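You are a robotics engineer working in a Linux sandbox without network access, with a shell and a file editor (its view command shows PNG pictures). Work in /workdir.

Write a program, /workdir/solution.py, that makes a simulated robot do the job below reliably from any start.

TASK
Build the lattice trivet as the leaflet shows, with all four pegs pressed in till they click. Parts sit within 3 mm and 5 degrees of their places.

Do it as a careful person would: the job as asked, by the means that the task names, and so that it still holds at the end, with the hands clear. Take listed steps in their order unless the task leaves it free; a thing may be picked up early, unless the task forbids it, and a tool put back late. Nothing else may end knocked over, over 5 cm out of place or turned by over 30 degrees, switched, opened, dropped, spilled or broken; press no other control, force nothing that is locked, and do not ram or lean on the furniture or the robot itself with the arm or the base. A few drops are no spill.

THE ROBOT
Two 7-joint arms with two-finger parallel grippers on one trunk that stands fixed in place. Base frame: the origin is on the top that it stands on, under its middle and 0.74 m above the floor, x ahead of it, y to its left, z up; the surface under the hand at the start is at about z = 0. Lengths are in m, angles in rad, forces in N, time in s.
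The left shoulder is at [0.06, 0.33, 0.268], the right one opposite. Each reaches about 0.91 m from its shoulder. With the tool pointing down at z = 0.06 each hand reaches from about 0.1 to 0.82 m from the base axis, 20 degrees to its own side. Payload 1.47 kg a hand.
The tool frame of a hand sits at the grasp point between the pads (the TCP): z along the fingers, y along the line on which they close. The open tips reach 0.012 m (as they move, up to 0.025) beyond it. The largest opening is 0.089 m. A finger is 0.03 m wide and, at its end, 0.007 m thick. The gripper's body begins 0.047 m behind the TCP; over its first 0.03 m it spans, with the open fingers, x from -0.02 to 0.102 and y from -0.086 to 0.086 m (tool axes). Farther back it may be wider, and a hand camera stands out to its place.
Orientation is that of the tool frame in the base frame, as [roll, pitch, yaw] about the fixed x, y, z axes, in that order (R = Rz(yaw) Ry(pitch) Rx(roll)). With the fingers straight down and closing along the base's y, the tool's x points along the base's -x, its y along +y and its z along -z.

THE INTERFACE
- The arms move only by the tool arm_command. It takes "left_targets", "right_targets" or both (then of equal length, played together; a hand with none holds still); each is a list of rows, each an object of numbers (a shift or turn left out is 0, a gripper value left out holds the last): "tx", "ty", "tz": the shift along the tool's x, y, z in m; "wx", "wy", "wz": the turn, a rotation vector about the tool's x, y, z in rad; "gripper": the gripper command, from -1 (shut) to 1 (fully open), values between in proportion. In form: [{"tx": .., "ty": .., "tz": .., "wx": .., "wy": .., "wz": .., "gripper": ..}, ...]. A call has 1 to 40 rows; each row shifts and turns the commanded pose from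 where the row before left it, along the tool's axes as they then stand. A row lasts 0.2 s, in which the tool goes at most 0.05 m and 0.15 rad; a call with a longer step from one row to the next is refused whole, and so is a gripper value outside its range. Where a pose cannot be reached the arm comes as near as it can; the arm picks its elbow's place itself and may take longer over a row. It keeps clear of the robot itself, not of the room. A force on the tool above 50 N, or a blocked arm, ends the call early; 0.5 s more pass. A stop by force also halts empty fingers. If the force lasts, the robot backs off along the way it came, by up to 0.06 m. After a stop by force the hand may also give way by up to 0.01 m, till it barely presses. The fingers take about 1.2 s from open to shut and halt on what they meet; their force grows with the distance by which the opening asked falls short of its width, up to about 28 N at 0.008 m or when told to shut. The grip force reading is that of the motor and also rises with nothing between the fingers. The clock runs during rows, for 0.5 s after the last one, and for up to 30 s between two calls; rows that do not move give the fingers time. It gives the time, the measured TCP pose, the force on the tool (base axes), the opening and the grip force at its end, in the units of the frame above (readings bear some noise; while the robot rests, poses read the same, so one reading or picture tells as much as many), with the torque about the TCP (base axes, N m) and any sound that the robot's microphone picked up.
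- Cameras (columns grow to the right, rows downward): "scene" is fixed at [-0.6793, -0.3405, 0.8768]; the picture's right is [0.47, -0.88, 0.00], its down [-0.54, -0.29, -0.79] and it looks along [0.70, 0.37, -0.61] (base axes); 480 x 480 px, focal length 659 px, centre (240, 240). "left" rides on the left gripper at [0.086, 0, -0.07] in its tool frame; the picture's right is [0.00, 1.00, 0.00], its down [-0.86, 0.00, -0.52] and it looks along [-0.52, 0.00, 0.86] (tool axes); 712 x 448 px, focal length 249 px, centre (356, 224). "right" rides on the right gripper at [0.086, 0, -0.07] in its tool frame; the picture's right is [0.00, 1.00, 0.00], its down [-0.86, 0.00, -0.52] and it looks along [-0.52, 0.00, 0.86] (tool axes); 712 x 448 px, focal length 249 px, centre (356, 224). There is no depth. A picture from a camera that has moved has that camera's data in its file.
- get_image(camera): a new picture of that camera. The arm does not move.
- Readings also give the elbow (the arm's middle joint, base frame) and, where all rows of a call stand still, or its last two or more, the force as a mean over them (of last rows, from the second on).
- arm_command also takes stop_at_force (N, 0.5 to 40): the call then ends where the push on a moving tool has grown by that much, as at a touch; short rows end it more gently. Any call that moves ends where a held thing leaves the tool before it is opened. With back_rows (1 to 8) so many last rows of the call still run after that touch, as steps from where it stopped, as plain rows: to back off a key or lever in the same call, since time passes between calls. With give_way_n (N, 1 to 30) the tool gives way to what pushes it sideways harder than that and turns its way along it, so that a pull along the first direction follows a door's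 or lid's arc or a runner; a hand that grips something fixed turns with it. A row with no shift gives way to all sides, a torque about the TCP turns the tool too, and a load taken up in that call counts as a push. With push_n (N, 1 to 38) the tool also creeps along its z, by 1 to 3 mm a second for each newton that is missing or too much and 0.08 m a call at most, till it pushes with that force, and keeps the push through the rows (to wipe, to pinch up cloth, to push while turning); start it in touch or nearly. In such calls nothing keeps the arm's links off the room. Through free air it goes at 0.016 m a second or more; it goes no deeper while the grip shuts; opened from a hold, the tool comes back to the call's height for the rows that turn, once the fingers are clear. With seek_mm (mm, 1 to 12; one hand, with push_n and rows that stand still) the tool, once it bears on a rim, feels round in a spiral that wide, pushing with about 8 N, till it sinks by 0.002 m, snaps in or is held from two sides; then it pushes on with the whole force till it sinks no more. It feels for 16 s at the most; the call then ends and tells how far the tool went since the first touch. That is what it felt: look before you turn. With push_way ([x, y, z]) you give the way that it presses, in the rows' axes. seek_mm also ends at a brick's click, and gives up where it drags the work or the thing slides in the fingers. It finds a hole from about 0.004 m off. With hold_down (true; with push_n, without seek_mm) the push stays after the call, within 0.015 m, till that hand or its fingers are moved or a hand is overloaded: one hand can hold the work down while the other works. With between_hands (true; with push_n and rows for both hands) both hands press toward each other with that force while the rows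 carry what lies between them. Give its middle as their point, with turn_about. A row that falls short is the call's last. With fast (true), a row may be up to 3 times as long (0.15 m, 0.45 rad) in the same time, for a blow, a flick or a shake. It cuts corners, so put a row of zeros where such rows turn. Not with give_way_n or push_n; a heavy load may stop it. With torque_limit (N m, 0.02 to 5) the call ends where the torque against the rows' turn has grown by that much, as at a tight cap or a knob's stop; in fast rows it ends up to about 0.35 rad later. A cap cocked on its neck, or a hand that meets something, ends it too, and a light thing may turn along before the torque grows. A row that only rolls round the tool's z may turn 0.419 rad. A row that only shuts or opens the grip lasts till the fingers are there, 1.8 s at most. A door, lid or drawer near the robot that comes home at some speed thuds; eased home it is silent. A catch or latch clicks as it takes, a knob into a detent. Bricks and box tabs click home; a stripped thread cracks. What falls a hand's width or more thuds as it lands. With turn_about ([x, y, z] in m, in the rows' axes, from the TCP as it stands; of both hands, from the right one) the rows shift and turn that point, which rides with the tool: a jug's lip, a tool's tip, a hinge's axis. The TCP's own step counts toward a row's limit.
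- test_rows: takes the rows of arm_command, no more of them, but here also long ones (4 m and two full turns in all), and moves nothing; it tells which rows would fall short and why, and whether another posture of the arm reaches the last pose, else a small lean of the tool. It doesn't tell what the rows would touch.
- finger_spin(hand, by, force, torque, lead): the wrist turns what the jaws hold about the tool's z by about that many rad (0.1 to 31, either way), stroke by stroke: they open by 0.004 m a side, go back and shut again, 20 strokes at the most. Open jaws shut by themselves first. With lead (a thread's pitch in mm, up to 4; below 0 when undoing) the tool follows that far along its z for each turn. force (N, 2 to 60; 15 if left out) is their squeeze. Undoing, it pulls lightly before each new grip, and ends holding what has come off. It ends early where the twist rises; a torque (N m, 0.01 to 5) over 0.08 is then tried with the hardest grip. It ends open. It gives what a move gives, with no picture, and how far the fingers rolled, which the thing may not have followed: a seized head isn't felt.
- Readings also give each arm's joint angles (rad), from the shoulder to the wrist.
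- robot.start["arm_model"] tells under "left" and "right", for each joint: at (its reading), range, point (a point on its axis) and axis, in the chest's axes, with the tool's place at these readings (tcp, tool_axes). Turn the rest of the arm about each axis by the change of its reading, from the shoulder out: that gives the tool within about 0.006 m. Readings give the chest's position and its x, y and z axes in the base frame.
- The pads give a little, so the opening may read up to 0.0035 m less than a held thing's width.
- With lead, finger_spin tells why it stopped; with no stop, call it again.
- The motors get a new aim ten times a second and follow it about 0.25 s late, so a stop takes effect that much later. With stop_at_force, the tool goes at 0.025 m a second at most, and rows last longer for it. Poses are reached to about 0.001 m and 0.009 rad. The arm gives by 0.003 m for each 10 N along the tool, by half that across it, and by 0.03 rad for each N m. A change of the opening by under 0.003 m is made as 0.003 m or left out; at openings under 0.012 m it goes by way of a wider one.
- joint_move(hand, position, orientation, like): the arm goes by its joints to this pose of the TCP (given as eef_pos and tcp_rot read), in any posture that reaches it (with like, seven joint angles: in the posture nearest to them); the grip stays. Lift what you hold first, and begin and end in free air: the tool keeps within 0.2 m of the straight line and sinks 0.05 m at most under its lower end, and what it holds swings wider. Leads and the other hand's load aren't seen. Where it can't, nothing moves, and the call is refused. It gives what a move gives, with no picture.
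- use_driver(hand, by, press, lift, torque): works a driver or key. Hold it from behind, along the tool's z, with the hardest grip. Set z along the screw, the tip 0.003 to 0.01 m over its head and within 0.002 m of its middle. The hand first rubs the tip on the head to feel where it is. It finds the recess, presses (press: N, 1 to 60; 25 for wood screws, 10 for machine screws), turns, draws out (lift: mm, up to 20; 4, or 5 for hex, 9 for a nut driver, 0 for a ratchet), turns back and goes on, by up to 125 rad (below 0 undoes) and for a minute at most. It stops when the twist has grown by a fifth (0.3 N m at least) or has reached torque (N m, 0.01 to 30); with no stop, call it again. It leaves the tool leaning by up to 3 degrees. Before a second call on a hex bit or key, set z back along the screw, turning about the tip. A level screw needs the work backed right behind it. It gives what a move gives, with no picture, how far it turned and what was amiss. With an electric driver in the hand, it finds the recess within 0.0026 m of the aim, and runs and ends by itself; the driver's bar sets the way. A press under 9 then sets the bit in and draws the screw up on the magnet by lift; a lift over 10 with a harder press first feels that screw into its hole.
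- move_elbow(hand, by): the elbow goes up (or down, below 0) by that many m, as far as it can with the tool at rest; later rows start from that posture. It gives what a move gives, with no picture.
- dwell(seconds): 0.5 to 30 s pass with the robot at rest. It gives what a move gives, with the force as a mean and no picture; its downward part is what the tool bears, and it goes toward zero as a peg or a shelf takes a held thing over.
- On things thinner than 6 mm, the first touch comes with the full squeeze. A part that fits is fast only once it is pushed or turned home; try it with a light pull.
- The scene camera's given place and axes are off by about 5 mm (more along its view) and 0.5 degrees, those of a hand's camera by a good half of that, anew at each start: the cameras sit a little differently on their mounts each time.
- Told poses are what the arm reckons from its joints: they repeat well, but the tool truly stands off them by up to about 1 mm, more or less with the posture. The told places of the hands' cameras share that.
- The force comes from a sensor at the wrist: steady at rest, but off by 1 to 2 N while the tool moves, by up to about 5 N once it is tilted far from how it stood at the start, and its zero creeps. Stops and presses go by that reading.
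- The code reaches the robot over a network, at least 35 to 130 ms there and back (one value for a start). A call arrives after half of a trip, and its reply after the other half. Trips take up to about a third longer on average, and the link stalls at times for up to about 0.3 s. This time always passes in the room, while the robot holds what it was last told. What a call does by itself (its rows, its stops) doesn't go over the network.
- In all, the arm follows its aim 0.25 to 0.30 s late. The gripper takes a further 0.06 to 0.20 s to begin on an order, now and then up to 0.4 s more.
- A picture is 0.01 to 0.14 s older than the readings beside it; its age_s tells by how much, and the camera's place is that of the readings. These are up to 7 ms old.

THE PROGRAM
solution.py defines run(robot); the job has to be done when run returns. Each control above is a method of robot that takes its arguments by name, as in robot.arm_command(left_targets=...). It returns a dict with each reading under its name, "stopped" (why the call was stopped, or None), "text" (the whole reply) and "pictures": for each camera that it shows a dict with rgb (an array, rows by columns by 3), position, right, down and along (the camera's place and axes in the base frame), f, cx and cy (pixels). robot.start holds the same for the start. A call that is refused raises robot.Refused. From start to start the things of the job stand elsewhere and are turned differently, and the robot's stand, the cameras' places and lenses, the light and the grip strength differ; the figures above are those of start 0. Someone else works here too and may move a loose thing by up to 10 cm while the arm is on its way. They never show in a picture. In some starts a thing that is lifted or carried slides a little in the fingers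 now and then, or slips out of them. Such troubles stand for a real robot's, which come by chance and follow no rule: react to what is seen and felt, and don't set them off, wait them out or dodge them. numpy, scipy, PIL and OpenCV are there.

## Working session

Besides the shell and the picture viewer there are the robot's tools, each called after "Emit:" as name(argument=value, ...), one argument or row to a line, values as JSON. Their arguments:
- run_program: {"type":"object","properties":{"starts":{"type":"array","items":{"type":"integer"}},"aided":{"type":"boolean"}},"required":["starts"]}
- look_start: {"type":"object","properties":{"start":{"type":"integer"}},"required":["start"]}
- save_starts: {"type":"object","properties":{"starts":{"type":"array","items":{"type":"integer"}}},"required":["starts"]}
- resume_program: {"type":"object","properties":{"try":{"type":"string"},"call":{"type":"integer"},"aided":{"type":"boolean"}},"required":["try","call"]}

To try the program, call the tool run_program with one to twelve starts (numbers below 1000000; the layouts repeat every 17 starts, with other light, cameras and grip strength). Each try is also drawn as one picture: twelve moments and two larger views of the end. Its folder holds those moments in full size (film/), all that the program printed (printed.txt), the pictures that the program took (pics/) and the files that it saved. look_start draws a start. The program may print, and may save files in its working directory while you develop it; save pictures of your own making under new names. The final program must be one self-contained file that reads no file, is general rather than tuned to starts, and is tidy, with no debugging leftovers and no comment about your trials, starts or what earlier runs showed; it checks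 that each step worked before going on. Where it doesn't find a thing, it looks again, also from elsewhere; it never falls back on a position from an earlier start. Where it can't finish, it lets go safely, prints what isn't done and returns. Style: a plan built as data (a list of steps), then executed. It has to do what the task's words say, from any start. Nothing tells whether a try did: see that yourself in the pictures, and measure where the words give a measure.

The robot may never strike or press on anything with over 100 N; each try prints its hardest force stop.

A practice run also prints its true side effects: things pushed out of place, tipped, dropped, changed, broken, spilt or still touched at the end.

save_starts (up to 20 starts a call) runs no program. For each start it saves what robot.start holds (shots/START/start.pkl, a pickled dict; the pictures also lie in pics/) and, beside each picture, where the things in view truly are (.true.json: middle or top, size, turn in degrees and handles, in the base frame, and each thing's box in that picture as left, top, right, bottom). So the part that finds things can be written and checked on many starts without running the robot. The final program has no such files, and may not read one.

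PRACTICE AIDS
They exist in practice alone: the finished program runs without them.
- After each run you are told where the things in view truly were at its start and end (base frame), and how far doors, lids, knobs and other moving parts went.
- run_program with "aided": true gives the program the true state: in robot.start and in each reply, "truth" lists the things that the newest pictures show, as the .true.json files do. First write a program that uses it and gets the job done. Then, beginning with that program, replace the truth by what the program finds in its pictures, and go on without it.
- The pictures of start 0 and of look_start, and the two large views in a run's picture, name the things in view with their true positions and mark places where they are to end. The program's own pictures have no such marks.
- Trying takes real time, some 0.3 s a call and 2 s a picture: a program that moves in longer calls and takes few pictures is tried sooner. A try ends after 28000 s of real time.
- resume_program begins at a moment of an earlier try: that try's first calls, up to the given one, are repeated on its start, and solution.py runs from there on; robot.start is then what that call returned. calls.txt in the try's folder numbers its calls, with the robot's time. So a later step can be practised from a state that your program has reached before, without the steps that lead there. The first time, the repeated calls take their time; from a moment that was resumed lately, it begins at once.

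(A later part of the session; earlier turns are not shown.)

Emit:
run_program(
  starts=[60,61,62,63,64,65,66,67],
)

```text
start 60: the program ran to its end; ended at 932 s after 810 calls; force stops 0; side effects: none; picture: runs/048_start60/film.png
truly, at the start (base frame, m): trivet frame middle [0.263, 0.107, 0.013], turned -127.0 degrees; dark slat middle [0.339, 0.242, 0.01], turned -30.0 degrees; pale slat middle [0.183, -0.014, 0.01], turned -38.0 degrees; dark slat middle [0.485, 0.179, 0.01], turned -39.0 degrees; pale slat middle [0.146, -0.037, 0.01], turned -47.0 degrees; dark slat middle [0.464, 0.256, 0.01], turned -48.0 degrees; pale slat middle [0.121, -0.102, 0.01], turned -44.0 degrees; dark slat middle [0.449, 0.355, 0.01], turned -48.0 degrees; pale slat middle [0.093, -0.125, 0.01], turned -43.0 degrees; keeper bar middle [0.583, 0.341, 0.005], turned -23.0 degrees; keeper bar middle [-0.01, -0.097, 0.005], turned -44.0 degrees; black peg middle [0.391, -0.015, 0.019], turned -137.0 degrees; black peg middle [0.354, -0.049, 0.019], turned -137.0 degrees; black peg middle [0.317, -0.083, 0.019], turned -137.0 degrees; black peg middle [0.281, -0.117, 0.019], turned -137.0 degrees; lattice trivet leaflet middle [0.552, -0.087, 0.133], turned -140.0 degrees
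truly, at the end (base frame, m): trivet frame middle [0.266, 0.108, 0.013], turned -128.0 degrees; dark slat middle [0.304, 0.078, 0.016], turned -128.0 degrees; pale slat middle [0.236, 0.07, 0.016], turned -38.0 degrees; dark slat middle [0.279, 0.098, 0.016], turned 52.0 degrees; pale slat middle [0.256, 0.095, 0.016], turned -38.0 degrees; dark slat middle [0.254, 0.118, 0.016], turned -128.0 degrees; pale slat middle [0.276, 0.12, 0.016], turned -38.0 degrees; dark slat middle [0.229, 0.137, 0.016], turned -128.0 degrees; pale slat middle [0.296, 0.145, 0.016], turned -38.0 degrees; keeper bar middle [0.334, 0.055, 0.021], turned -128.0 degrees; keeper bar middle [0.199, 0.162, 0.021], turned 52.0 degrees; black peg middle [0.387, 0.122, 0.021], turned -129.0 degrees; black peg middle [0.146, 0.094, 0.021], turned -84.0 degrees; black peg middle [0.252, 0.229, 0.021], turned -174.0 degrees; black peg middle [0.28, -0.013, 0.021], turned -128.0 degrees; lattice trivet leaflet middle [0.552, -0.087, 0.133], turned -140.0 degrees
lay keeper 2: there is no free spot for the part
real 1508 views 100 MB 351 cpu 145

start 61: the program ran to its end; ended at 1615 s after 1233 calls; force stops 0; side effects: none; picture: runs/048_start61/film.png
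truly, at the start (base frame, m): trivet frame middle [0.3, 0.1, 0.013], turned -123.0 degrees; dark slat middle [0.403, 0.2, 0.01], turned -44.0 degrees; pale slat middle [0.215, -0.017, 0.01], turned -38.0 degrees; dark slat middle [0.454, 0.211, 0.01], turned -45.0 degrees; pale slat middle [0.147, -0.019, 0.01], turned -47.0 degrees; dark slat middle [0.504, 0.227, 0.01], turned -41.0 degrees; pale slat middle [0.136, -0.077, 0.01], turned -49.0 degrees; dark slat middle [0.555, 0.246, 0.01], turned -37.0 degrees; pale slat middle [0.135, -0.136, 0.01], turned -41.0 degrees; keeper bar middle [0.595, 0.287, 0.005], turned -56.0 degrees; keeper bar middle [0.085, -0.185, 0.005], turned -36.0 degrees; black peg middle [0.475, 0.066, 0.019], turned -136.0 degrees; black peg middle [0.438, 0.032, 0.019], turned -136.0 degrees; black peg middle [0.402, -0.003, 0.019], turned -136.0 degrees; black peg middle [0.366, -0.037, 0.019], turned -136.0 degrees; lattice trivet leaflet middle [0.545, -0.08, 0.133], turned -138.0 degrees
truly, at the end (base frame, m): trivet frame middle [0.306, 0.1, 0.013], turned -123.0 degrees; dark slat middle [0.265, 0.126, 0.016], turned -123.0 degrees; pale slat middle [0.332, 0.14, 0.016], turned -33.0 degrees; dark slat middle [0.292, 0.108, 0.016], turned -122.0 degrees; pale slat middle [0.315, 0.113, 0.016], turned -33.0 degrees; dark slat middle [0.319, 0.092, 0.016], turned 57.0 degrees; pale slat middle [0.297, 0.087, 0.016], turned -33.0 degrees; dark slat middle [0.346, 0.074, 0.016], turned -123.0 degrees; pale slat middle [0.28, 0.06, 0.016], turned -33.0 degrees; keeper bar middle [0.233, 0.147, 0.021], turned 57.0 degrees; keeper bar middle [0.379, 0.054, 0.021], turned 57.0 degrees; black peg middle [0.28, 0.219, 0.021],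 turned -123.0 degrees; black peg middle [0.187, 0.074, 0.021], turned -123.0 degrees; black peg middle [0.425, 0.126, 0.021], turned -123.0 degrees; black peg middle [0.332, -0.019, 0.021], turned -168.0 degrees; lattice trivet leaflet middle [0.545, -0.08, 0.133], turned -138.0 degrees
lay dark slat 3: the right arm stopped in row 3 (right hand): the held thing left the tool; the commanded pose is now the measured one
lay dark slat 3: the part has turned in the fingers
lay dark slat 3: the left arm stopped (left hand): the held thing left the tool; the commanded pose is now the measured one
lay dark slat 3: the part has turned in the fingers
lay pale slat 4: the left arm stopped (left hand): the held thing left the tool; the commanded pose is now the measured one
real 2433 views 174 MB 417 cpu 267

start 62: the program ran to its end; ended at 838 s after 745 calls; force stops 0; side effects: none; picture: runs/048_start62/film.png
truly, at the start (base frame, m): trivet frame middle [0.301, 0.151, 0.013], turned -136.0 degrees; dark slat middle [0.413, 0.247, 0.01], turned -49.0 degrees; pale slat middle [0.204, 0.056, 0.01], turned -35.0 degrees; dark slat middle [0.393, 0.338, 0.01], turned -49.0 degrees; pale slat middle [0.217, -0.038, 0.01], turned -40.0 degrees; dark slat middle [0.553, 0.213, 0.01], turned -18.0 degrees; pale slat middle [0.177, -0.074, 0.01], turned -42.0 degrees; dark slat middle [0.532, 0.323, 0.01], turned -45.0 degrees; pale slat middle [0.131, -0.07, 0.01], turned -44.0 degrees; keeper bar middle [0.598, 0.356, 0.005], turned -25.0 degrees; keeper bar middle [0.163, -0.166, 0.005], turned -43.0 degrees; black peg middle [0.455, 0.081, 0.019], turned -136.0 degrees; black peg middle [0.42, 0.046, 0.019], turned -136.0 degrees; black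 peg middle [0.384, 0.011, 0.019], turned -136.0 degrees; black peg middle [0.348, -0.023, 0.019], turned -136.0 degrees; lattice trivet leaflet middle [0.574, -0.06, 0.133], turned -138.0 degrees
truly, at the end (base frame, m): trivet frame middle [0.303, 0.152, 0.013], turned -136.0 degrees; dark slat middle [0.337, 0.117, 0.016], turned -136.0 degrees; pale slat middle [0.269, 0.118, 0.016], turned -46.0 degrees; dark slat middle [0.315, 0.14, 0.016], turned -136.0 degrees; pale slat middle [0.292, 0.141, 0.016], turned -46.0 degrees; dark slat middle [0.292, 0.163, 0.016], turned 44.0 degrees; pale slat middle [0.315, 0.163, 0.016], turned -46.0 degrees; dark slat middle [0.27, 0.186, 0.016], turned 44.0 degrees; pale slat middle [0.338, 0.185, 0.016], turned -46.0 degrees; keeper bar middle [0.244, 0.214, 0.021], turned -136.0 degrees; keeper bar middle [0.363, 0.09, 0.021], turned 44.0 degrees; black peg middle [0.301, 0.03, 0.021], turned -136.0 degrees; black peg middle [0.425, 0.149, 0.022], turned -136.0 degrees; black peg middle [0.182, 0.154, 0.021], turned -92.0 degrees; black peg middle [0.306, 0.273, 0.021], turned -91.0 degrees; lattice trivet leaflet middle [0.574, -0.06, 0.133], turned -138.0 degrees
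real 1398 views 90 MB 349 cpu 105

start 63: the program ran to its end; ended at 1904 s after 1478 calls; force stops 0; side effects: none; picture: runs/048_start63/film.png
truly, at the start (base frame, m): trivet frame middle [0.207, 0.188, 0.013], turned -90.0 degrees; dark slat middle [0.232, 0.355, 0.01], turned -14.0 degrees; pale slat middle [0.201, 0.059, 0.01], turned 3.0 degrees; dark slat middle [0.199, 0.429, 0.01], turned -4.0 degrees; pale slat middle [0.199, 0.02, 0.01], turned -3.0 degrees; dark slat middle [0.175, 0.473, 0.01], turned -4.0 degrees; pale slat middle [0.178, -0.02, 0.01], turned 4.0 degrees; dark slat middle [0.193, 0.503, 0.01], turned 0.0 degrees; pale slat middle [0.168, -0.066, 0.01], turned -2.0 degrees; keeper bar middle [0.125, 0.573, 0.005], turned -24.0 degrees; keeper bar middle [0.109, -0.153, 0.005], turned -25.0 degrees; black peg middle [0.356, 0.193, 0.019], turned -84.0 degrees; black peg middle [0.361, 0.143, 0.019], turned -84.0 degrees; black peg middle [0.366, 0.094, 0.019], turned -84.0 degrees; black peg middle [0.371, 0.044, 0.019], turned -84.0 degrees; lattice trivet leaflet middle [0.507, 0.225, 0.133], turned -88.0 degrees
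truly, at the end (base frame, m): trivet frame middle [0.231, 0.075, 0.013], turned -82.0 degrees; dark slat middle [0.279, 0.082, 0.016], turned -82.0 degrees; pale slat middle [0.234, 0.059, 0.016], turned 8.0 degrees; dark slat middle [0.215, 0.073, 0.016], turned -82.0 degrees; pale slat middle [0.229, 0.091, 0.016], turned 8.0 degrees; dark slat middle [0.184, 0.068, 0.016], turned -82.0 degrees; pale slat middle [0.225, 0.123, 0.016], turned 8.0 degrees; dark slat middle [0.247, 0.077, 0.016], turned -82.0 degrees; pale slat middle [0.238, 0.028, 0.016], turned 8.0 degrees; keeper bar middle [0.146, 0.063, 0.021], turned -82.0 degrees; keeper bar middle [0.316, 0.087, 0.021], turned -82.0 degrees; black peg middle [0.328, 0.002, 0.021], turned -37.0 degrees; black peg middle [0.158, -0.022, 0.021], turned 142.0 degrees; black peg middle [0.304, 0.172, 0.021], turned 7.0 degrees; black peg middle [0.134, 0.149, 0.021], turned 143.0 degrees
lay dark slat 1: the part has turned in the fingers
lay dark slat 3: the left arm fell short
start peg 3: the keeper's hole is not to be seen
clear up: the part had to be pushed free
real 2968 views 197 MB 438 cpu 343

start 64: the program ran to its end; ended at 907 s after 796 calls; force stops 0; side effects: none; picture: runs/048_start64/film.png
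truly, at the start (base frame, m): trivet frame middle [0.267, 0.162, 0.013], turned -124.0 degrees; dark slat middle [0.385, 0.265, 0.01], turned -52.0 degrees; pale slat middle [0.146, 0.08, 0.01], turned -41.0 degrees; dark slat middle [0.364, 0.349, 0.01], turned -45.0 degrees; pale slat middle [0.159, 0.003, 0.01], turned -47.0 degrees; dark slat middle [0.445, 0.354, 0.01], turned -43.0 degrees; pale slat middle [0.107, 0.002, 0.01], turned -46.0 degrees; dark slat middle [0.446, 0.406, 0.01], turned -45.0 degrees; pale slat middle [0.147, -0.1, 0.01], turned -51.0 degrees; keeper bar middle [0.516, 0.456, 0.005], turned -32.0 degrees; keeper bar middle [0.136, -0.158, 0.005], turned -48.0 degrees; black peg middle [0.464, 0.128, 0.019], turned -136.0 degrees; black peg middle [0.428, 0.093, 0.019], turned -136.0 degrees; black peg middle [0.392, 0.058, 0.019], turned -136.0 degrees; black peg middle [0.356, 0.023, 0.019], turned -136.0 degrees; lattice trivet leaflet middle [0.527, -0.054, 0.133], turned -131.0 degrees
truly, at the end (base frame, m): trivet frame middle [0.287, 0.147, 0.013], turned -130.0 degrees; dark slat middle [0.251, 0.179, 0.016], turned -130.0 degrees; pale slat middle [0.319, 0.184, 0.016], turned -40.0 degrees; dark slat middle [0.276, 0.158, 0.016], turned -130.0 degrees; pale slat middle [0.298, 0.16, 0.016], turned -40.0 degrees; dark slat middle [0.3, 0.137, 0.016], turned 50.0 degrees; pale slat middle [0.256, 0.111, 0.016], turned -40.0 degrees; dark slat middle [0.324, 0.117, 0.016], turned 50.0 degrees; pale slat middle [0.277, 0.135, 0.016], turned -40.0 degrees; keeper bar middle [0.353, 0.091, 0.021], turned 50.0 degrees; keeper bar middle [0.222, 0.203, 0.021], turned -130.0 degrees; black peg middle [0.277, 0.269, 0.021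], turned -130.0 degrees; black peg middle [0.166, 0.137, 0.021], turned -86.0 degrees; black peg middle [0.409, 0.157, 0.021], turned -131.0 degrees; black peg middle [0.297, 0.026, 0.021], turned -130.0 degrees; lattice trivet leaflet middle [0.527, -0.054, 0.133], turned -131.0 degrees
real 1550 views 95 MB 348 cpu 109

start 65: the program ran to its end; ended at 1032 s after 861 calls; force stops 0; side effects: none; picture: runs/048_start65/film.png
truly, at the start (base frame, m): trivet frame middle [0.305, 0.154, 0.013], turned -150.0 degrees; dark slat middle [0.412, 0.25, 0.01], turned -41.0 degrees; pale slat middle [0.236, 0.02, 0.01], turned -45.0 degrees; dark slat middle [0.422, 0.305, 0.01], turned -52.0 degrees; pale slat middle [0.183, -0.005, 0.01], turned -47.0 degrees; dark slat middle [0.523, 0.284, 0.01], turned -51.0 degrees; pale slat middle [0.087, 0.029, 0.01], turned -47.0 degrees; dark slat middle [0.611, 0.283, 0.01], turned -34.0 degrees; pale slat middle [0.192, -0.145, 0.01], turned -39.0 degrees; keeper bar middle [0.592, 0.404, 0.005], turned -29.0 degrees; keeper bar middle [0.089, -0.179, 0.005], turned -78.0 degrees; black peg middle [0.535, 0.146, 0.019], turned -131.0 degrees; black peg middle [0.503, 0.108, 0.019], turned -131.0 degrees; black peg middle [0.47, 0.07, 0.019], turned -131.0 degrees; black peg middle [0.438, 0.032, 0.019], turned -131.0 degrees; lattice trivet leaflet middle [0.496, -0.151, 0.133], turned -139.0 degrees
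truly, at the end (base frame, m): trivet frame middle [0.311, 0.144, 0.013], turned -134.0 degrees; dark slat middle [0.277, 0.178, 0.016], turned -135.0 degrees; pale slat middle [0.345, 0.178, 0.016], turned -44.0 degrees; dark slat middle [0.3, 0.155, 0.016], turned 46.0 degrees; pale slat middle [0.322, 0.155, 0.016], turned -44.0 degrees; dark slat middle [0.322, 0.133, 0.016], turned 46.0 degrees; pale slat middle [0.278, 0.11, 0.016], turned -44.0 degrees; dark slat middle [0.346, 0.111, 0.016], turned -134.0 degrees; pale slat middle [0.3, 0.133, 0.016], turned -44.0 degrees; keeper bar middle [0.25, 0.205, 0.021], turned -134.0 degrees; keeper bar middle [0.373, 0.084, 0.021], turned -134.0 degrees; black peg middle [0.31, 0.266, 0.021], turned -134.0 degrees; black peg middle [0.19, 0.143, 0.021], turned -90.0 degrees; black peg middle [0.433, 0.145, 0.021], turned -134.0 degrees; black peg middle [0.312, 0.023, 0.021], turned -134.0 degrees; lattice trivet leaflet middle [0.496, -0.151, 0.133], turned -139.0 degrees
calibrate the right hand: the frame is not where it was
lay keeper 2: the part has turned in the fingers
real 1547 views 113 MB 343 cpu 144

start 66: the program ran to its end; ended at 823 s after 754 calls; force stops 0; side effects: none; picture: runs/048_start66/film.png
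truly, at the start (base frame, m): trivet frame middle [0.301, 0.094, 0.013], turned -123.0 degrees; dark slat middle [0.429, 0.17, 0.01], turned -38.0 degrees; pale slat middle [0.193, -0.017, 0.01], turned -32.0 degrees; dark slat middle [0.42, 0.239, 0.01], turned -42.0 degrees; dark slat middle [0.473, 0.268, 0.01], turned -41.0 degrees; dark slat middle [0.498, 0.293, 0.01], turned -46.0 degrees; pale slat middle [0.088, -0.122, 0.01], turned -48.0 degrees; keeper bar middle [0.548, 0.355, 0.005], turned -12.0 degrees; keeper bar middle [0.044, -0.156, 0.005], turned -48.0 degrees; black peg middle [0.407, -0.014, 0.019], turned -135.0 degrees; black peg middle [0.372, -0.049, 0.019], turned -135.0 degrees; black peg middle [0.336, -0.084, 0.019], turned -135.0 degrees; black peg middle [0.301, -0.119, 0.019], turned -135.0 degrees; lattice trivet leaflet middle [0.57, -0.048, 0.133], turned -136.0 degrees; peg block middle [0.354, -0.066, 0.009], turned -135.0 degrees
truly, at the end (base frame, m): trivet frame middle [0.302, 0.092, 0.013], turned -122.0 degrees; dark slat middle [0.343, 0.067, 0.016], turned -122.0 degrees; pale slat middle [0.277, 0.051, 0.016], turned -32.0 degrees; dark slat middle [0.316, 0.083, 0.016], turned -122.0 degrees; pale slat middle [0.294, 0.078, 0.016], turned -32.0 degrees; dark slat middle [0.289, 0.1, 0.016], turned -122.0 degrees; pale slat middle [0.311, 0.105, 0.016], turned -32.0 degrees; dark slat middle [0.262, 0.117, 0.016], turned -122.0 degrees; pale slat middle [0.328, 0.133, 0.016], turned -32.0 degrees; keeper bar middle [0.376, 0.046, 0.021], turned -122.0 degrees; keeper bar middle [0.23, 0.138, 0.021], turned 58.0 degrees; black peg middle [0.329, -0.027, 0.021], turned 103.0 degrees; black peg middle [0.421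, 0.119, 0.021], turned 103.0 degrees; black peg middle [0.275, 0.211, 0.021], turned -167.0 degrees; black peg middle [0.184, 0.065, 0.021], turned -122.0 degrees; peg block middle [0.354, -0.066, 0.009], turned -135.0 degrees
real 1268 views 88 MB 338 cpu 106

start 67: the program ran to its end; ended at 837 s after 749 calls; force stops 0; side effects: none; picture: runs/048_start67/film.png
truly, at the start (base frame, m): trivet frame middle [0.291, 0.133, 0.013], turned -142.0 degrees; dark slat middle [0.451, 0.2, 0.01], turned -36.0 degrees; pale slat middle [0.209, 0.022, 0.01], turned -41.0 degrees; dark slat middle [0.498, 0.235, 0.01], turned -52.0 degrees; pale slat middle [0.188, -0.028, 0.01], turned -41.0 degrees; dark slat middle [0.533, 0.259, 0.01], turned -50.0 degrees; pale slat middle [0.139, -0.032, 0.01], turned -48.0 degrees; dark slat middle [0.563, 0.33, 0.01], turned -34.0 degrees; pale slat middle [0.14, -0.081, 0.01], turned -41.0 degrees; keeper bar middle [0.55, 0.436, 0.005], turned -40.0 degrees; keeper bar middle [0.176, -0.179, 0.005], turned -41.0 degrees; black peg middle [0.411, 0.024, 0.019], turned -127.0 degrees; black peg middle [0.38, -0.016, 0.019], turned -127.0 degrees; black peg middle [0.35, -0.056, 0.019], turned -127.0 degrees; black peg middle [0.32, -0.096, 0.019], turned -127.0 degrees; lattice trivet leaflet middle [0.606, -0.024, 0.133], turned -136.0 degrees
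truly, at the end (base frame, m): trivet frame middle [0.296, 0.133, 0.013], turned -142.0 degrees; dark slat middle [0.325, 0.095, 0.016], turned -142.0 degrees; pale slat middle [0.258, 0.104, 0.016], turned -52.0 degrees; dark slat middle [0.305, 0.12, 0.016], turned -142.0 degrees; pale slat middle [0.283, 0.123, 0.016], turned -52.0 degrees; dark slat middle [0.286, 0.146, 0.016], turned 38.0 degrees; pale slat middle [0.334, 0.162, 0.016], turned -52.0 degrees; dark slat middle [0.266, 0.171, 0.016], turned -142.0 degrees; pale slat middle [0.308, 0.143, 0.016], turned -52.0 degrees; keeper bar middle [0.243, 0.201, 0.021], turned -142.0 degrees; keeper bar middle [0.348, 0.065, 0.021], turned 38.0 degrees; black peg middle [0.175, 0.148, 0.021], turned -98.0 degrees; black peg middle [0.416, 0.118, 0.021], turned -52.0 degrees; black peg middle [0.311, 0.254, 0.021], turned -97.0 degrees; black peg middle [0.28, 0.012, 0.021], turned -97.0 degrees; peg block middle [0.365, -0.036, 0.009], turned -127.0 degrees
real 1417 views 89 MB 347 cpu 103
```

```bash
cd /workdir; echo 60; grep -B22 -A8 TROUBLE runs/048_start60/log.txt | grep -v "stray" | cut -c1-140; echo 63;  grep -B7 "TROUBLE" runs/048_start63/log.txt | grep -v "stray\|jump\|plan" | cut -c1-150
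```

```text
60
[59|457] jump right [ 0.   -0.11  0.07] [ 1.31 -0.72  0.69  3.04  0.63  0.8   2.18] 0.02448
[60|461] see keeper 0.9251 [16.9  -0.52 -0.27  0.53  2.27  7.4 ] -0.492
[60|466] grip 17.3 [ 0.11  0.32 -0.04  1.59  0.    4.14]
[61|469] held (0.89, 194) [-0.06 -0.13 -0.09  0.49 -3.01 -4.48] 17.3 
[61|470] no way right 9.669e-05 [0.2  0.16 0.05]
[61|471] no way right 0.0001144 [0.2  0.16 0.05]
[61|472] no way right 0.0009475 [0.47 0.1  0.03]
[61|473] no way right 0.002556 [0.47 0.1  0.03]
[61|475] refused it found no way there; nothing moved
[61|477] refused it found no way there; nothing moved
[61|478] no way right 0.0006747 [0.44 0.13 0.03]
[61|479] no way right 8.945e-05 [0.44 0.13 0.03]
[61|480] no way right 0.0003412 [0.44 0.13 0.03]
[61|481] no way right 0.000195 [0.44 0.13 0.03]
[61|482] no way right 0.0006844 [0.47 0.13 0.03]
[61|483] no way right 9.126e-05 [0.47 0.13 0.03]
[61|484] no way right 0.001079 [0.47 0.13 0.03]
[61|485] no way right 0.02075 [0.47 0.13 0.03]
[61|487] refused it found no way there; nothing moved
[61|488] no way right 0.1173 [ 0.17 -0.08  0.03]
[61|489] no way right 0.1207 [ 0.17 -0.08  0.03]
[61|491] refused it found no way there; nothing moved
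[61|491] TROUBLE there is no free spot for the part
[61|491] STEP recover0
[62|494] refind 0.904 [ 1.68 -1.62 -2.27 -4.4  -2.52 -4.19]
[62|496] jump right [ 0.09 -0.1   0.18] [ 1.13 -0.89  0.29  2.85  0.25  1.17  2.  ] 0.02898
[62|497] jump right [ 0.17 -0.05  0.19] [ 1.22 -0.56 -0.02  2.65 -0.02  1.05  2.26] 0.0606
[62|498] jump right [ 0.17 -0.05  0.07] [ 1.23 -0.28 -0.03  2.83 -0.02  0.58  2.26] 0.06294
[63|501] held (0.85, 193) [ 0.01  0.01 -0.16  0.43 -1.92 -0.54] 17.3 
[63|504] put away [-0.07 -0.26 -0.84 -0.87 -2.6  -0.69] [ 0.1  0.  -0.3]
[63|508] jump right [ 0.27 -0.05  0.13] [ 1.   -0.27 -0.07  2.61 -0.03  0.79  2.  ] 0.01225
63
[38|278] borne [ 0.4 -0.3  0.8] [-1.38 -0.13 17.05 -0.53 -0.64 -0.68]
[38|278] borne [ 0.4 -0.3  0.8] [-1.38 -0.13 17.05 -0.53 -0.64 -0.68]
[38|279] entered False 13.46 [ 0.   0.4 -0.2]
[39|285] SLID (0.6, 161)
[39|285] held (0.86, 152) [-0.21  0.1  -2.28  0.53 74.42  1.34] 8.8 
[39|285] frame 0.8187 [ 1.06 -0.25 -0.25  0.97 -0.72  2.25]
[39|285] TROUBLE the part has turned in the fingers
--
[66|467] SLID (0.45, 150)
[66|467] held (0.88, 164) [ -4.13   0.29 -14.39  -0.97 179.67   4.48] 9.1 
[66|472] put away [-0.09 -0.38 -1.65 -4.69 -4.17  3.21] [-0.2  0.3  0.8]
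[66|479] TROUBLE the left arm fell short
--
[129|984] held (1.0, 48) [ 0.27 -0.17 -0.12  0.2  -0.95  0.  ] 14.3 
[129|984] frame 0.7203 [-0.45 -0.71 -0.14  4.32  0.94 -1.02]
[130|987] held (1.0, 48) [ 0.14 -0.01 -0.12  0.05 -0.77  0.  ] 14.3 
[130|987] frame 0.7392 [ 0.04 -0.31  0.09 -0.15 -0.18  0.19]
[130|988] hole 0.03139 [11.52  3.38 26.    0.   -0.   -0.  ] (0.12, 64) 0.5288
[130|988] TROUBLE the keeper's hole is not to be seen
--
[147|1067] sweep 2.087 True [148.76  42.64  53.54] [157.95 -26.76  53.54] [157.5 -27.8  50.2] [0.2 0.8 5. ]
[147|1067] TROUBLE the part had to be pushed free
```

```bash
cd /workdir; echo 61; grep -B7 "TROUBLE" runs/048_start61/log.txt | grep -v "stray\|jump\|plan" | cut -c1-140; echo 65; grep -B6 "TROUBLE the part has" runs/048_start65/log.txt | grep -v "stray\|jump\|plan" | cut -c1-140; cat src/d_kinematics.py | sed -n 62,158p
```

```text
61
[25|162] see dark 0.922 [ 0.29 -1.12  0.53  1.18 -5.55  8.95] -0.6497
[25|167] grip 9.1 [ 0.24  0.09  0.11 -0.41  0.   -2.87]
[25|168]    ! arm_command stopped in row 3 (right hand): the held thing left the tool; the commanded pose is now the measured one 
[25|168] TROUBLE the right arm stopped in row 3 (right hand): the held thing left the tool; the commanded pose is now the measured one
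--
[44|253] borne [-0.4  0.4  0.1] [-2.41  1.31 17.32  1.37  2.89  8.83]
[44|253] borne [-0.4  0.4  0.1] [-2.41  1.31 17.32  1.37  2.89  8.83]
[44|254] entered False 10.12 [-1.4 -0.2  1.9]
[45|260] SLID (0.58, 163)
[45|260] held (0.92, 160) [-1.37  0.11 -0.86  2.9  92.45 -0.29] 8.8 
[45|260] frame 0.8089 [-0.18  0.85 -0.07 -3.06 -3.14  2.4 ]
[45|260] TROUBLE the part has turned in the fingers
[45|260] STEP recover1
[46|263] refind 0.7495 [ 0.21  0.   -0.19 -0.91  0.13  0.01]
[46|266]    ! joint_move stopped (left hand): the held thing left the tool; the commanded pose is now the measured one {'heard': 'thud'}
[46|266] TROUBLE the left arm stopped (left hand): the held thing left the tool; the commanded pose is now the measured one
--
[65|345] borne [0.1 0.1 0.7] [-1.71  0.14 16.79 -2.13  0.39  0.89]
[65|345] borne [0.1 0.1 0.7] [-1.71  0.14 16.79 -2.13  0.39  0.89]
[65|346] entered False 8.793 [-0.2  0.2  0.4]
[66|352] SLID (0.62, 164)
[66|352] held (0.89, 166) [-1.41  0.02  0.85  2.05 99.69 -0.11] 8.8 
[66|352] frame 0.7658 [-0.2   0.69  0.16 -0.23  1.6   3.94]
[66|352] TROUBLE the part has turned in the fingers
--
[117|788] see pale 0.9803 [ 1.48 -1.4   0.44  0.01  0.8   0.02] 0.1448
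[117|793] grip 9.1 [-0.33  0.69 -0.59 -1.59 -2.    1.34]
[118|796] held (0.8, 121) [-0.21 -0.09  0.46 -2.6  -1.05 -0.33] 9.1 
[118|798]    ! joint_move stopped (left hand): the held thing left the tool; the commanded pose is now the measured one 
[118|798] TROUBLE the left arm stopped (left hand): the held thing left the tool; the commanded pose is now the measured one
65
[73|545] SLID (0.45, 143)
[73|545] held (0.97, 143) [  1.81  -0.15  -3.73  -0.99 -97.43   6.84] 17.7 
[74|551] held (0.96, 138) [-0.3   0.13  0.45 -0.53  2.31 -4.81] 17.1 
[74|551] frame 0.7629 [ 0.21  0.28 -0.2   2.54  2.41 -1.13]
[74|551] TROUBLE the part has turned in the fingers


def strain(joints):
    """How far postures are from the plain one, with the elbow up and no joint near its end."""
    margin = np.minimum(joints - LOWEST, HIGHEST - joints)
    cocked, folded = np.maximum(0, np.abs(joints[..., 5] - 1.1) - 0.9), np.maximum(0, joints[..., 3] - 2.87)
    return (joints[..., 2] ** 2 + joints[..., 4] ** 2 + 10 * cocked ** 2 + 40 * folded ** 2
            + 80 * (np.maximum(0, 0.2 - margin) ** 2).sum(-1))


def crowding(room):
    return 40 * np.maximum(0, 0.04 - room) + 300 * np.maximum(0, 0.012 - room)


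def balls(hand, joints, riding):
    """The centres and radii of balls that fill the arm and what rides on its tool, for a batch of postures."""
    tools, limb = chain(hand, joints)
    carried = riding[:, :3] @ tools[:, :3, :3].transpose(0, 2, 1) + tools[:, None, :3, 3]
    return np.concatenate([limb, carried], axis=1), np.r_[[LIMB_RADIUS] * limb.shape[1], riding[:, 3]]


class Room:
    """What an arm has to keep clear of. Walls may stand anywhere outside the spots known to be free."""

    def __init__(self):
        self.leaflet = None
        self.bounds = np.max([COMPASS @ base + 0.22 for base in BASES.values()], axis=0)

    def open_up(self, pose, radius=0.15):
        self.bounds = np.maximum(self.bounds, COMPASS @ pose[:2, 3] + radius)

    def from_leaflet(self, points):
        if self.leaflet is None:
            return np.ones(len(points))
        return self.leaflet.distance(points)

    def on_table(self, points):
        """Whether the points lie within the span of what stands on the table, clear of the robot and the leaflet."""
        inside = self.bounds - points[:, :2] @ COMPASS.T
        room = inside.min(), self.from_leaflet(points).min(), box_distance(FIXED, points).min()
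        return inside[:, ::6].min() > 0.11 and min(room) > 0.04

    def clearance(self, hand, joints, riding=GRIPPER, other=None, floor=-1.0):
        """The least room round the arm in each posture; the other arm is given by its balls."""
        centres, radii = balls(hand, joints, riding)
        points = centres.reshape(-1, 3)
        room = [box_distance(FIXED, points), (self.bounds - points[:, :2] @ COMPASS.T).min(1) + 0.04]
        room += [np.linalg.norm(points - np.r_[BASES[side], SHOULDER_Z], axis=1) - (0.06 if side == hand else 0.09)
                 for side in HANDS]
        room.append(self.from_leaflet(points) - 5 * MM)
        if other:
            room.append((np.linalg.norm(points[:, None] - other[0], axis=2) - other[1]).min(1) - 0.02)
        room = np.min(room, axis=0).reshape(centres.shape[:2]) - radii
        return np.minimum(room, 4 * (centres[..., 2] - radii - floor)).min(1)

    def stance(self, hand, tool, hover=0.0, other=None):
        """The cost of working at a pose, and the best posture that far above it."""
        joints = postures(hand, tool)
        joints = joints[strain(joints).argsort()[:90]]
        if len(joints) == 0:
            return np.inf, None
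        costs = 0.5 * strain(joints) + crowding(self.clearance(hand, joints, other=other))
        above = nearest_posture(hand, shift(z=hover) @ tool, joints[costs.argmin()])
        if above is None:
            return np.inf, None
        return max(costs.min(), crowding(self.clearance(hand, above[None], other=other))[0]), above

    def route(self, hand, start, goal, riding, other, floor):
        """Postures that lead from one posture to another clear of everything, or None."""
        least = min(0.0, self.clearance(hand, np.array([start, goal]), riding, other, floor).min() - 4 * MM)

        def headroom(joints):
            centres, radii = balls(hand, joints[None], riding)
            return (centres[0, :, 2] - radii).min() - floor

        def leg(one, two):
            length = np.abs(two - one).max()
            room = self.clearance(hand, np.linspace(one, two, 3 + int(length / 0.05)), riding, other, floor)
            may_sink = np.abs(two - one)[:6].max() > 0.5 and min(headroom(one), headroom(two)) < SAG
            risk = 10 * may_sink + 100 * (room.min() < least)
            return 0.3 + length * (0.3 + crowding(room).mean()) + crowding(room).max() + risk

        def exits(end):
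            tool = chain(hand, end[None])[0][0]
            steps = [(0, 0, z) for z in (0.05, 0.12, 0.25)]
            steps += [(*(far * way), z) for way in COMPASS[::3] for far, z in ((0.06, 0.01), (0.1, 0.06), (0.1, 0.2))]
            vias = [nearest_posture(hand, shift(*step) @ tool, end) for step in steps]
            return [(0.0, end)] + [(leg(end, via), via) for via in vias if via is not None]

        best = (100, None)
        for (out, one), (back, two) in sorted(itertools.product(exits(start), exits(goal)), key=lambda p: p[0][0] + p[1][0]):
            if out + back + 0.3 + 0.3 * np.abs(two - one).max() < best[0]:
                best = min(best, (out + back + leg(one, two), [start, one, two, goal]), key=first)
        if best[1] is None:
            return None
        return [joints for one, two in zip(best[1], best[1][1:]) if one is not two
                for joints in np.linspace(one, two, 2 + int(np.abs(two - one)[:6].max() / 1.2))[1:]]
```

```bash
cd /workdir; sed -n 1,34p src/b_vision.py | head -5; sed -n 27,36p src/b_vision.py; sed -n 81,260p src/b_vision.py; sed -n 1,61p src/d_kinematics.py
```

```text
# ---------------------------------------------------------------- pictures

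def tip_reach(gap):
BASES = {"left": np.array([0.06, 0.33]), "right": np.array([0.06, -0.33])}
STAND = np.array([box(-50, 50, -25, 25, 0, 45), box(-25, 25, -50, 50, 0, 45), box(-40, 40, -40, 40, 0, 65),
                  box(-30, 30, -30, 30, 0, 110), box(-90, 80, -24, 24, 88, 115), box(-90, 30, -36, 36, 88, 115),
                  box(-60, 20, -22, 22, 110, 300), box(-130, -10, -22, 22, 300, 700)])
COLUMNS = np.array([box(15, 105, y - 45, y + 45, 0, 270) for y in (-330, 330)])


@dataclass(eq=False)
class Thing:
    kind: str
class View:
    """A hand camera's picture, prepared for measuring."""

    def __init__(self, picture, hand, tool, gap, mount):
        self.rgb = picture["rgb"]
        self.image = cv2.GaussianBlur(self.rgb.astype(np.float32), (0, 0), 0.6)
        self.shade = -self.image.mean(2)
        self.hand, self.tool, self.gap, self.f = hand, tool, gap, picture["f"]
        self.centre = np.array([picture["cx"], picture["cy"]]) - 0.5
        self.size = np.array(self.rgb.shape[1::-1])
        warmth = cv2.GaussianBlur(np.log((self.image[..., 0] + 4) / (self.image[..., 2] + 4)), (0, 0), 0.7)
        self.remount(mount)
        calm = np.where(self.clear, cv2.blur(warmth, (7, 7)), 9).astype(np.float32)
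        table = cv2.blur(cv2.morphologyEx(calm, cv2.MORPH_OPEN, np.ones((91, 91))).clip(max=1), (31, 31))
        self.wood = np.clip((warmth - table - 0.12) / 0.16, 0, 1)

    def remount(self, mount):
        """Sets the camera's pose in the tool's frame, and masks the gripper."""
        self.camera = self.tool @ mount
        self.clear = ~self.paint([corners(b) for b in finger_boxes(self.gap)], self.tool)
        self.clear[-32:] = False

    def project(self, points, pose=np.eye(4)):
        seen = apply(inv(self.camera) @ pose, points)
        return seen[:, :2] / np.maximum(seen[:, 2:], 5 * MM) * self.f + self.centre

    def paint(self, hulls, pose):
        mask = np.zeros(self.size[::-1], np.uint8)
        for hull in hulls:
            outline = cv2.convexHull((self.project(hull, pose).clip(-3e4, 3e4) * 16).astype(np.int32))
            cv2.fillConvexPoly(mask, outline, 1, shift=4)
        return mask > 0

    def in_sight(self, pixels):
        u, v = np.rint(pixels).clip(0, self.size - 1).astype(int).T
        return ((pixels > 3) & (pixels < self.size - 4)).all(1) & self.clear[v, u]

    def hidden(self, points, things):
        """Which points (base frame) the robot's stand or the given things hide."""
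        eye = self.camera[:3, 3]
        covered = behind(np.vstack([STAND, COLUMNS]), eye, points)
        for thing in things:
            back = inv(thing.pose)
            near = behind(thing.shape.bounds[None], apply(back, eye), apply(back, points))
            covered[near] |= behind(thing.shape.boxes, apply(back, eye), apply(back, points[near]))
        return covered

    def edges(self, thing, others):
        """The thing's visible edge samples: their points, pixels and normals in the picture."""
        points, tangents = thing.shape.edges(apply(inv(thing.pose), self.camera[:3, 3]))
        pixels = self.project(points, thing.pose)
        seen = self.in_sight(pixels) & ~self.hidden(apply(thing.pose, points), others)
        points, pixels = points[seen], pixels[seen]
        along = self.project(points + tangents[seen] * 0.1 * MM, thing.pose) - pixels
        return points, pixels, along[:, ::-1] * (-1, 1) / (np.linalg.norm(along, axis=1, keepdims=True) + 1e-9)

    def outline(self, thing, others):
        """The edge samples on the thing's silhouette, with their normals pointing out."""
        points, pixels, normals = self.edges(thing, others)
        mask = self.paint(thing.shape.hulls(), thing.pose).astype(np.float32)
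        side = sample(mask, pixels - 2 * normals) - sample(mask, pixels + 2 * normals)
        rim = np.abs(side) > 0.7
        return points[rim], pixels[rim], normals[rim] * np.sign(side[rim])[:, None]

    def marks(self, thing, others, wide=False):
        """The edge samples by which to find a thing, the layer that shows them, and the least step that counts."""
        if thing.shape.black:
            return *self.outline(thing, others), self.shade, 5
        return (*self.outline(thing, others), self.wood, 0.12) if wide else (*self.edges(thing, others), self.image, 4)


def sample(image, pixels):
    if pixels.size == 0:
        return np.zeros(pixels.shape[:-1] + image.shape[2:])
    grid = pixels.reshape(len(pixels), -1, 2).astype(np.float32)
    values = cv2.remap(image, grid[..., 0], grid[..., 1], cv2.INTER_LINEAR, borderMode=cv2.BORDER_REPLICATE)
    return values.reshape(pixels.shape[:-1] + image.shape[2:])


def find_edges(image, pixels, normals, radius):
    """Offset and strength of the edge across each pixel: any edge in a colour image, a fall in a plain one."""
    steps = np.arange(-radius - 1, radius + 1.01, 0.5)
    line = pixels[:, None] + steps[:, None] * normals[:, None]
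    aside = (normals[:, ::-1] * (-1, 1))[:, None]
    values = sum(sample(image, line + k * aside) for k in (-1, 0, 1)) / 3
    fall = values[:, :-2] - values[:, 2:]
    strength = np.linalg.norm(fall, axis=2) if fall.ndim == 3 else fall
    steps = steps[1:-1]
    best = (strength * np.exp(-0.5 * (steps / radius) ** 2)).argmax(1).clip(1, len(steps) - 2)
    before, peak, after = (strength[np.arange(len(best)), best + k] for k in (-1, 0, 1))
    fine = np.clip(0.5 * (before - after) / np.minimum(before - 2 * peak + after, -1e-6), -1, 1)
    return steps[best] + 0.5 * fine, peak


# How far a pose may be off before a fit: x, y, z, roll, pitch, yaw in the thing's own axes.
ON_TABLE = np.array([20 * MM, 20 * MM, 1 * MM, 0.2 * DEG, 0.2 * DEG, 10 * DEG])
AFLOAT = np.array([20 * MM, 20 * MM, 5 * MM, 1 * DEG, 1 * DEG, 10 * DEG])
LEVEL = np.array([3 * MM, 3 * MM, 0.5 * MM, 0.2 * DEG, 0.2 * DEG, 3 * DEG])
IN_HAND = np.array([1 * MM, 2 * MM, 0.5 * MM, 0.3 * DEG, 0.4 * DEG, 1.5 * DEG])
TUMBLED = np.array([3 * MM, 3 * MM, 3 * MM, 6 * DEG, 6 * DEG, 6 * DEG])
UPRIGHT = np.array([3 * MM, 3 * MM, 0.05 * MM, 0.05 * DEG, 0.05 * DEG, 0.05 * DEG])
COARSE, FINE = (12, 9, 6, 4), (3, 2, 1.5, 1.5)


def fit(thing, views, radii, slack, others=()):
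    """Moves the thing till its edges lie on those in the views; wide searches use its outline against the table."""
    step = np.zeros(6)
    for radius in radii:
        now, matches = thing.at(thing.pose @ twist(step)), []
        for view in views:
            points, pixels, normals, layer, least = view.marks(now, others, radius > FINE[0])
            offsets, strength = find_edges(layer, pixels, normals, radius)
            good = strength > least
            matches.append((view, points[good], (pixels + offsets[:, None] * normals)[good], normals[good]))

        def misses(x):
            pose = thing.pose @ twist(x)
            return np.concatenate([((v.project(p, pose) - q) * n).sum(1) for v, p, q, n in matches])

        scale = radius / 4
        for _ in range(4):
            miss = misses(step)
            slope = np.column_stack([(misses(step + d) - miss) / 1e-6 for d in np.eye(6) * 1e-6])
            weight = 0.2 / (scale ** 2 + miss ** 2)
            step = step - np.linalg.solve(slope.T * weight @ slope + np.diag(slack ** -2.0),
                                          slope.T * weight @ miss + step / slack ** 2)
    return thing.at(thing.pose @ twist(step))


def borne_out(pixels, normals, layer, least):
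    offsets, strength = find_edges(layer, pixels, normals, 2)
    return (np.abs(offsets) < 0.7) & (strength > least)


def support(thing, view, others=()):
    """The share of the thing's visible edges that the picture bears out, and how many there are."""
    hits = borne_out(*view.marks(thing, others)[1:])
    return hits.sum() / max(len(hits), 1), len(hits)


def presence(thing, view, others):
    """The thing's support, lessened where the picture shows edges that it ought to hide."""
    shown = []
    for other in others:
        points, pixels, normals = view.edges(other, [rest for rest in others if rest is not other])
        covered = view.hidden(apply(other.pose, points), [thing])
        shown += list(borne_out(pixels[covered], normals[covered], view.image, 4))
    return support(thing, view, others)[0] - 0.5 * sum(shown) / max(len(shown), 1)


def scan(thing, view, poses, others=()):
    """The thing at that one of many nearby poses where its edges match the picture best."""
    points, _, normals, layer, least = view.marks(thing, others)
    scores = []
    for batch in np.array_split(poses, 1 + len(poses) // 2000):
        pixels = view.project((points @ batch[:, :3, :3].transpose(0, 2, 1) + batch[:, None, :3, 3]).reshape(-1, 3))
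        seen = view.in_sight(pixels).reshape(len(batch), -1)
        pixels = pixels.reshape(len(batch), -1, 2)
        fall = sample(layer, pixels - normals) - sample(layer, pixels + normals)
        scores.append((np.tanh((np.linalg.norm(fall, axis=2) if fall.ndim == 3 else fall) / (5 * least)) * seen).sum(1))
    return thing.at(poses[np.concatenate(scores).argmax()])


def nearby(pose, reach, spacing=MM):
    """Level shifts of a pose."""
    ticks = np.arange(-reach, reach + spacing / 2, spacing)
    return np.array([shift(x, y) for x in ticks for y in ticks]) @ pose


# ---------------------------------------------------------------- the arms' reach and room

SHOULDER_Z = 0.268
UPPER_ARM, FOREARM, WRIST = np.array([[0.0525, 0, 0.293], [-0.0776, 0, 0.3426], [-0.076, 0, 0.2468]])
LOWEST = np.array([-3.054, -2.024, -3.054, -0.052, -3.054, -1.658, -3.054])
HIGHEST = np.array([3.054, 2.059, 3.054, 3.159, 3.054, 3.106, 3.054])
MIRROR = {"left": np.array([-1, 1, -1, 1, -1, 1, -1]), "right": np.ones(7)}
FIXED = np.vstack([STAND, COLUMNS, [box(5, 115, y - 55, y + 55, 0, 15) for y in (-330, 330)]])
# Balls (x, y, z, radius) that fill the gripper, in the tool's frame.
GRIPPER = np.array([(0, 0, 3, 22), (55, 0, -82, 22), (84, 0, -82, 22), (-30, 0, -97, 20),
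                    *[(0, y, z, 29) for y in (-28, 28) for z in (-50, -80, -110)],
                    *[(0, 0, z, 40) for z in (-150, -195, -240)]]) * MM
LIMB_RADIUS = 0.047
COMPASS = turn(2, np.arange(24) * np.pi / 12)[:, :2, 0]
UNSAFE = 6.0
# How far the tool may sink under the lower end of a long move by the joints.
SAG = 0.05


def chain(hand, joints):
    """For a batch of postures: the tool's poses, and points on the arm's middle line from the elbow on."""
    a = (joints * MIRROR[hand]).T
    axes = turn(2, a[0]) @ turn(1, a[1]) @ turn(2, a[2])
    elbow = np.r_[BASES[hand], SHOULDER_Z] + axes @ UPPER_ARM
    axes = axes @ turn(1, a[3])
    bend, wrist = elbow + axes[:, :, 0] * FOREARM[0], elbow + axes @ FOREARM
    axes = axes @ turn(2, a[4]) @ turn(1, a[5])
    tools = np.tile(np.eye(4), (len(joints), 1, 1))
    tools[:, :3, :3], tools[:, :3, 3] = axes @ turn(2, a[6] - np.pi), wrist + axes @ WRIST
    return tools, np.stack([elbow, *np.linspace(bend, wrist, 6)], axis=1)


def postures(hand, tool):
    """Joint angles that put the tool at a pose, sampled along the arm's self-motion."""
    a7 = np.linspace(-3.05, 3.05, 163)
    wrist_axes = tool[:3, :3] @ turn(2, np.pi - a7)
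    back = np.einsum("nji,nj->ni", wrist_axes, np.r_[BASES[hand], SHOULDER_Z] - tool[:3, 3] + wrist_axes @ WRIST)
    upper, fore = np.linalg.norm(UPPER_ARM), np.linalg.norm(FOREARM)
    found = []
    with np.errstate(invalid="ignore"):
        a4 = np.arccos(((back ** 2).sum(1) - upper ** 2 - fore ** 2) / (2 * upper * fore))
        a4 += np.arcsin(UPPER_ARM[0] / upper) - np.arcsin(FOREARM[0] / fore)
        back4 = -(turn(1, -a4) @ UPPER_ARM + FOREARM)
        for side in (1, -1):
            a6 = side * np.arccos(back4[:, 2] / np.hypot(back[:, 0], back[:, 2])) - np.arctan2(back[:, 0], back[:, 2])
            back5 = np.einsum("nij,nj->ni", turn(1, a6), back)
            a5 = np.arctan2(back4[:, 1], back4[:, 0]) - np.arctan2(back5[:, 1], back5[:, 0])
            axes = wrist_axes @ turn(1, -a6) @ turn(2, -a5) @ turn(1, -a4)
            for s in (1, -1):
                found.append(np.c_[np.arctan2(s * axes[:, 1, 2], s * axes[:, 0, 2]), s * np.arccos(axes[:, 2, 2]),
                                   np.arctan2(s * axes[:, 2, 1], -s * axes[:, 2, 0]), a4, wrap(a5), wrap(a6), a7])
    joints = np.vstack(found) * MIRROR[hand]
    return joints[((joints > LOWEST) & (joints < HIGHEST)).all(1)]


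def nearest_posture(hand, tool, like):
    joints = postures(hand, tool)
    change = ((joints - like) ** 2).sum(1)
    return joints[change.argmin()] if len(joints) and change.min() < 4 else None
```

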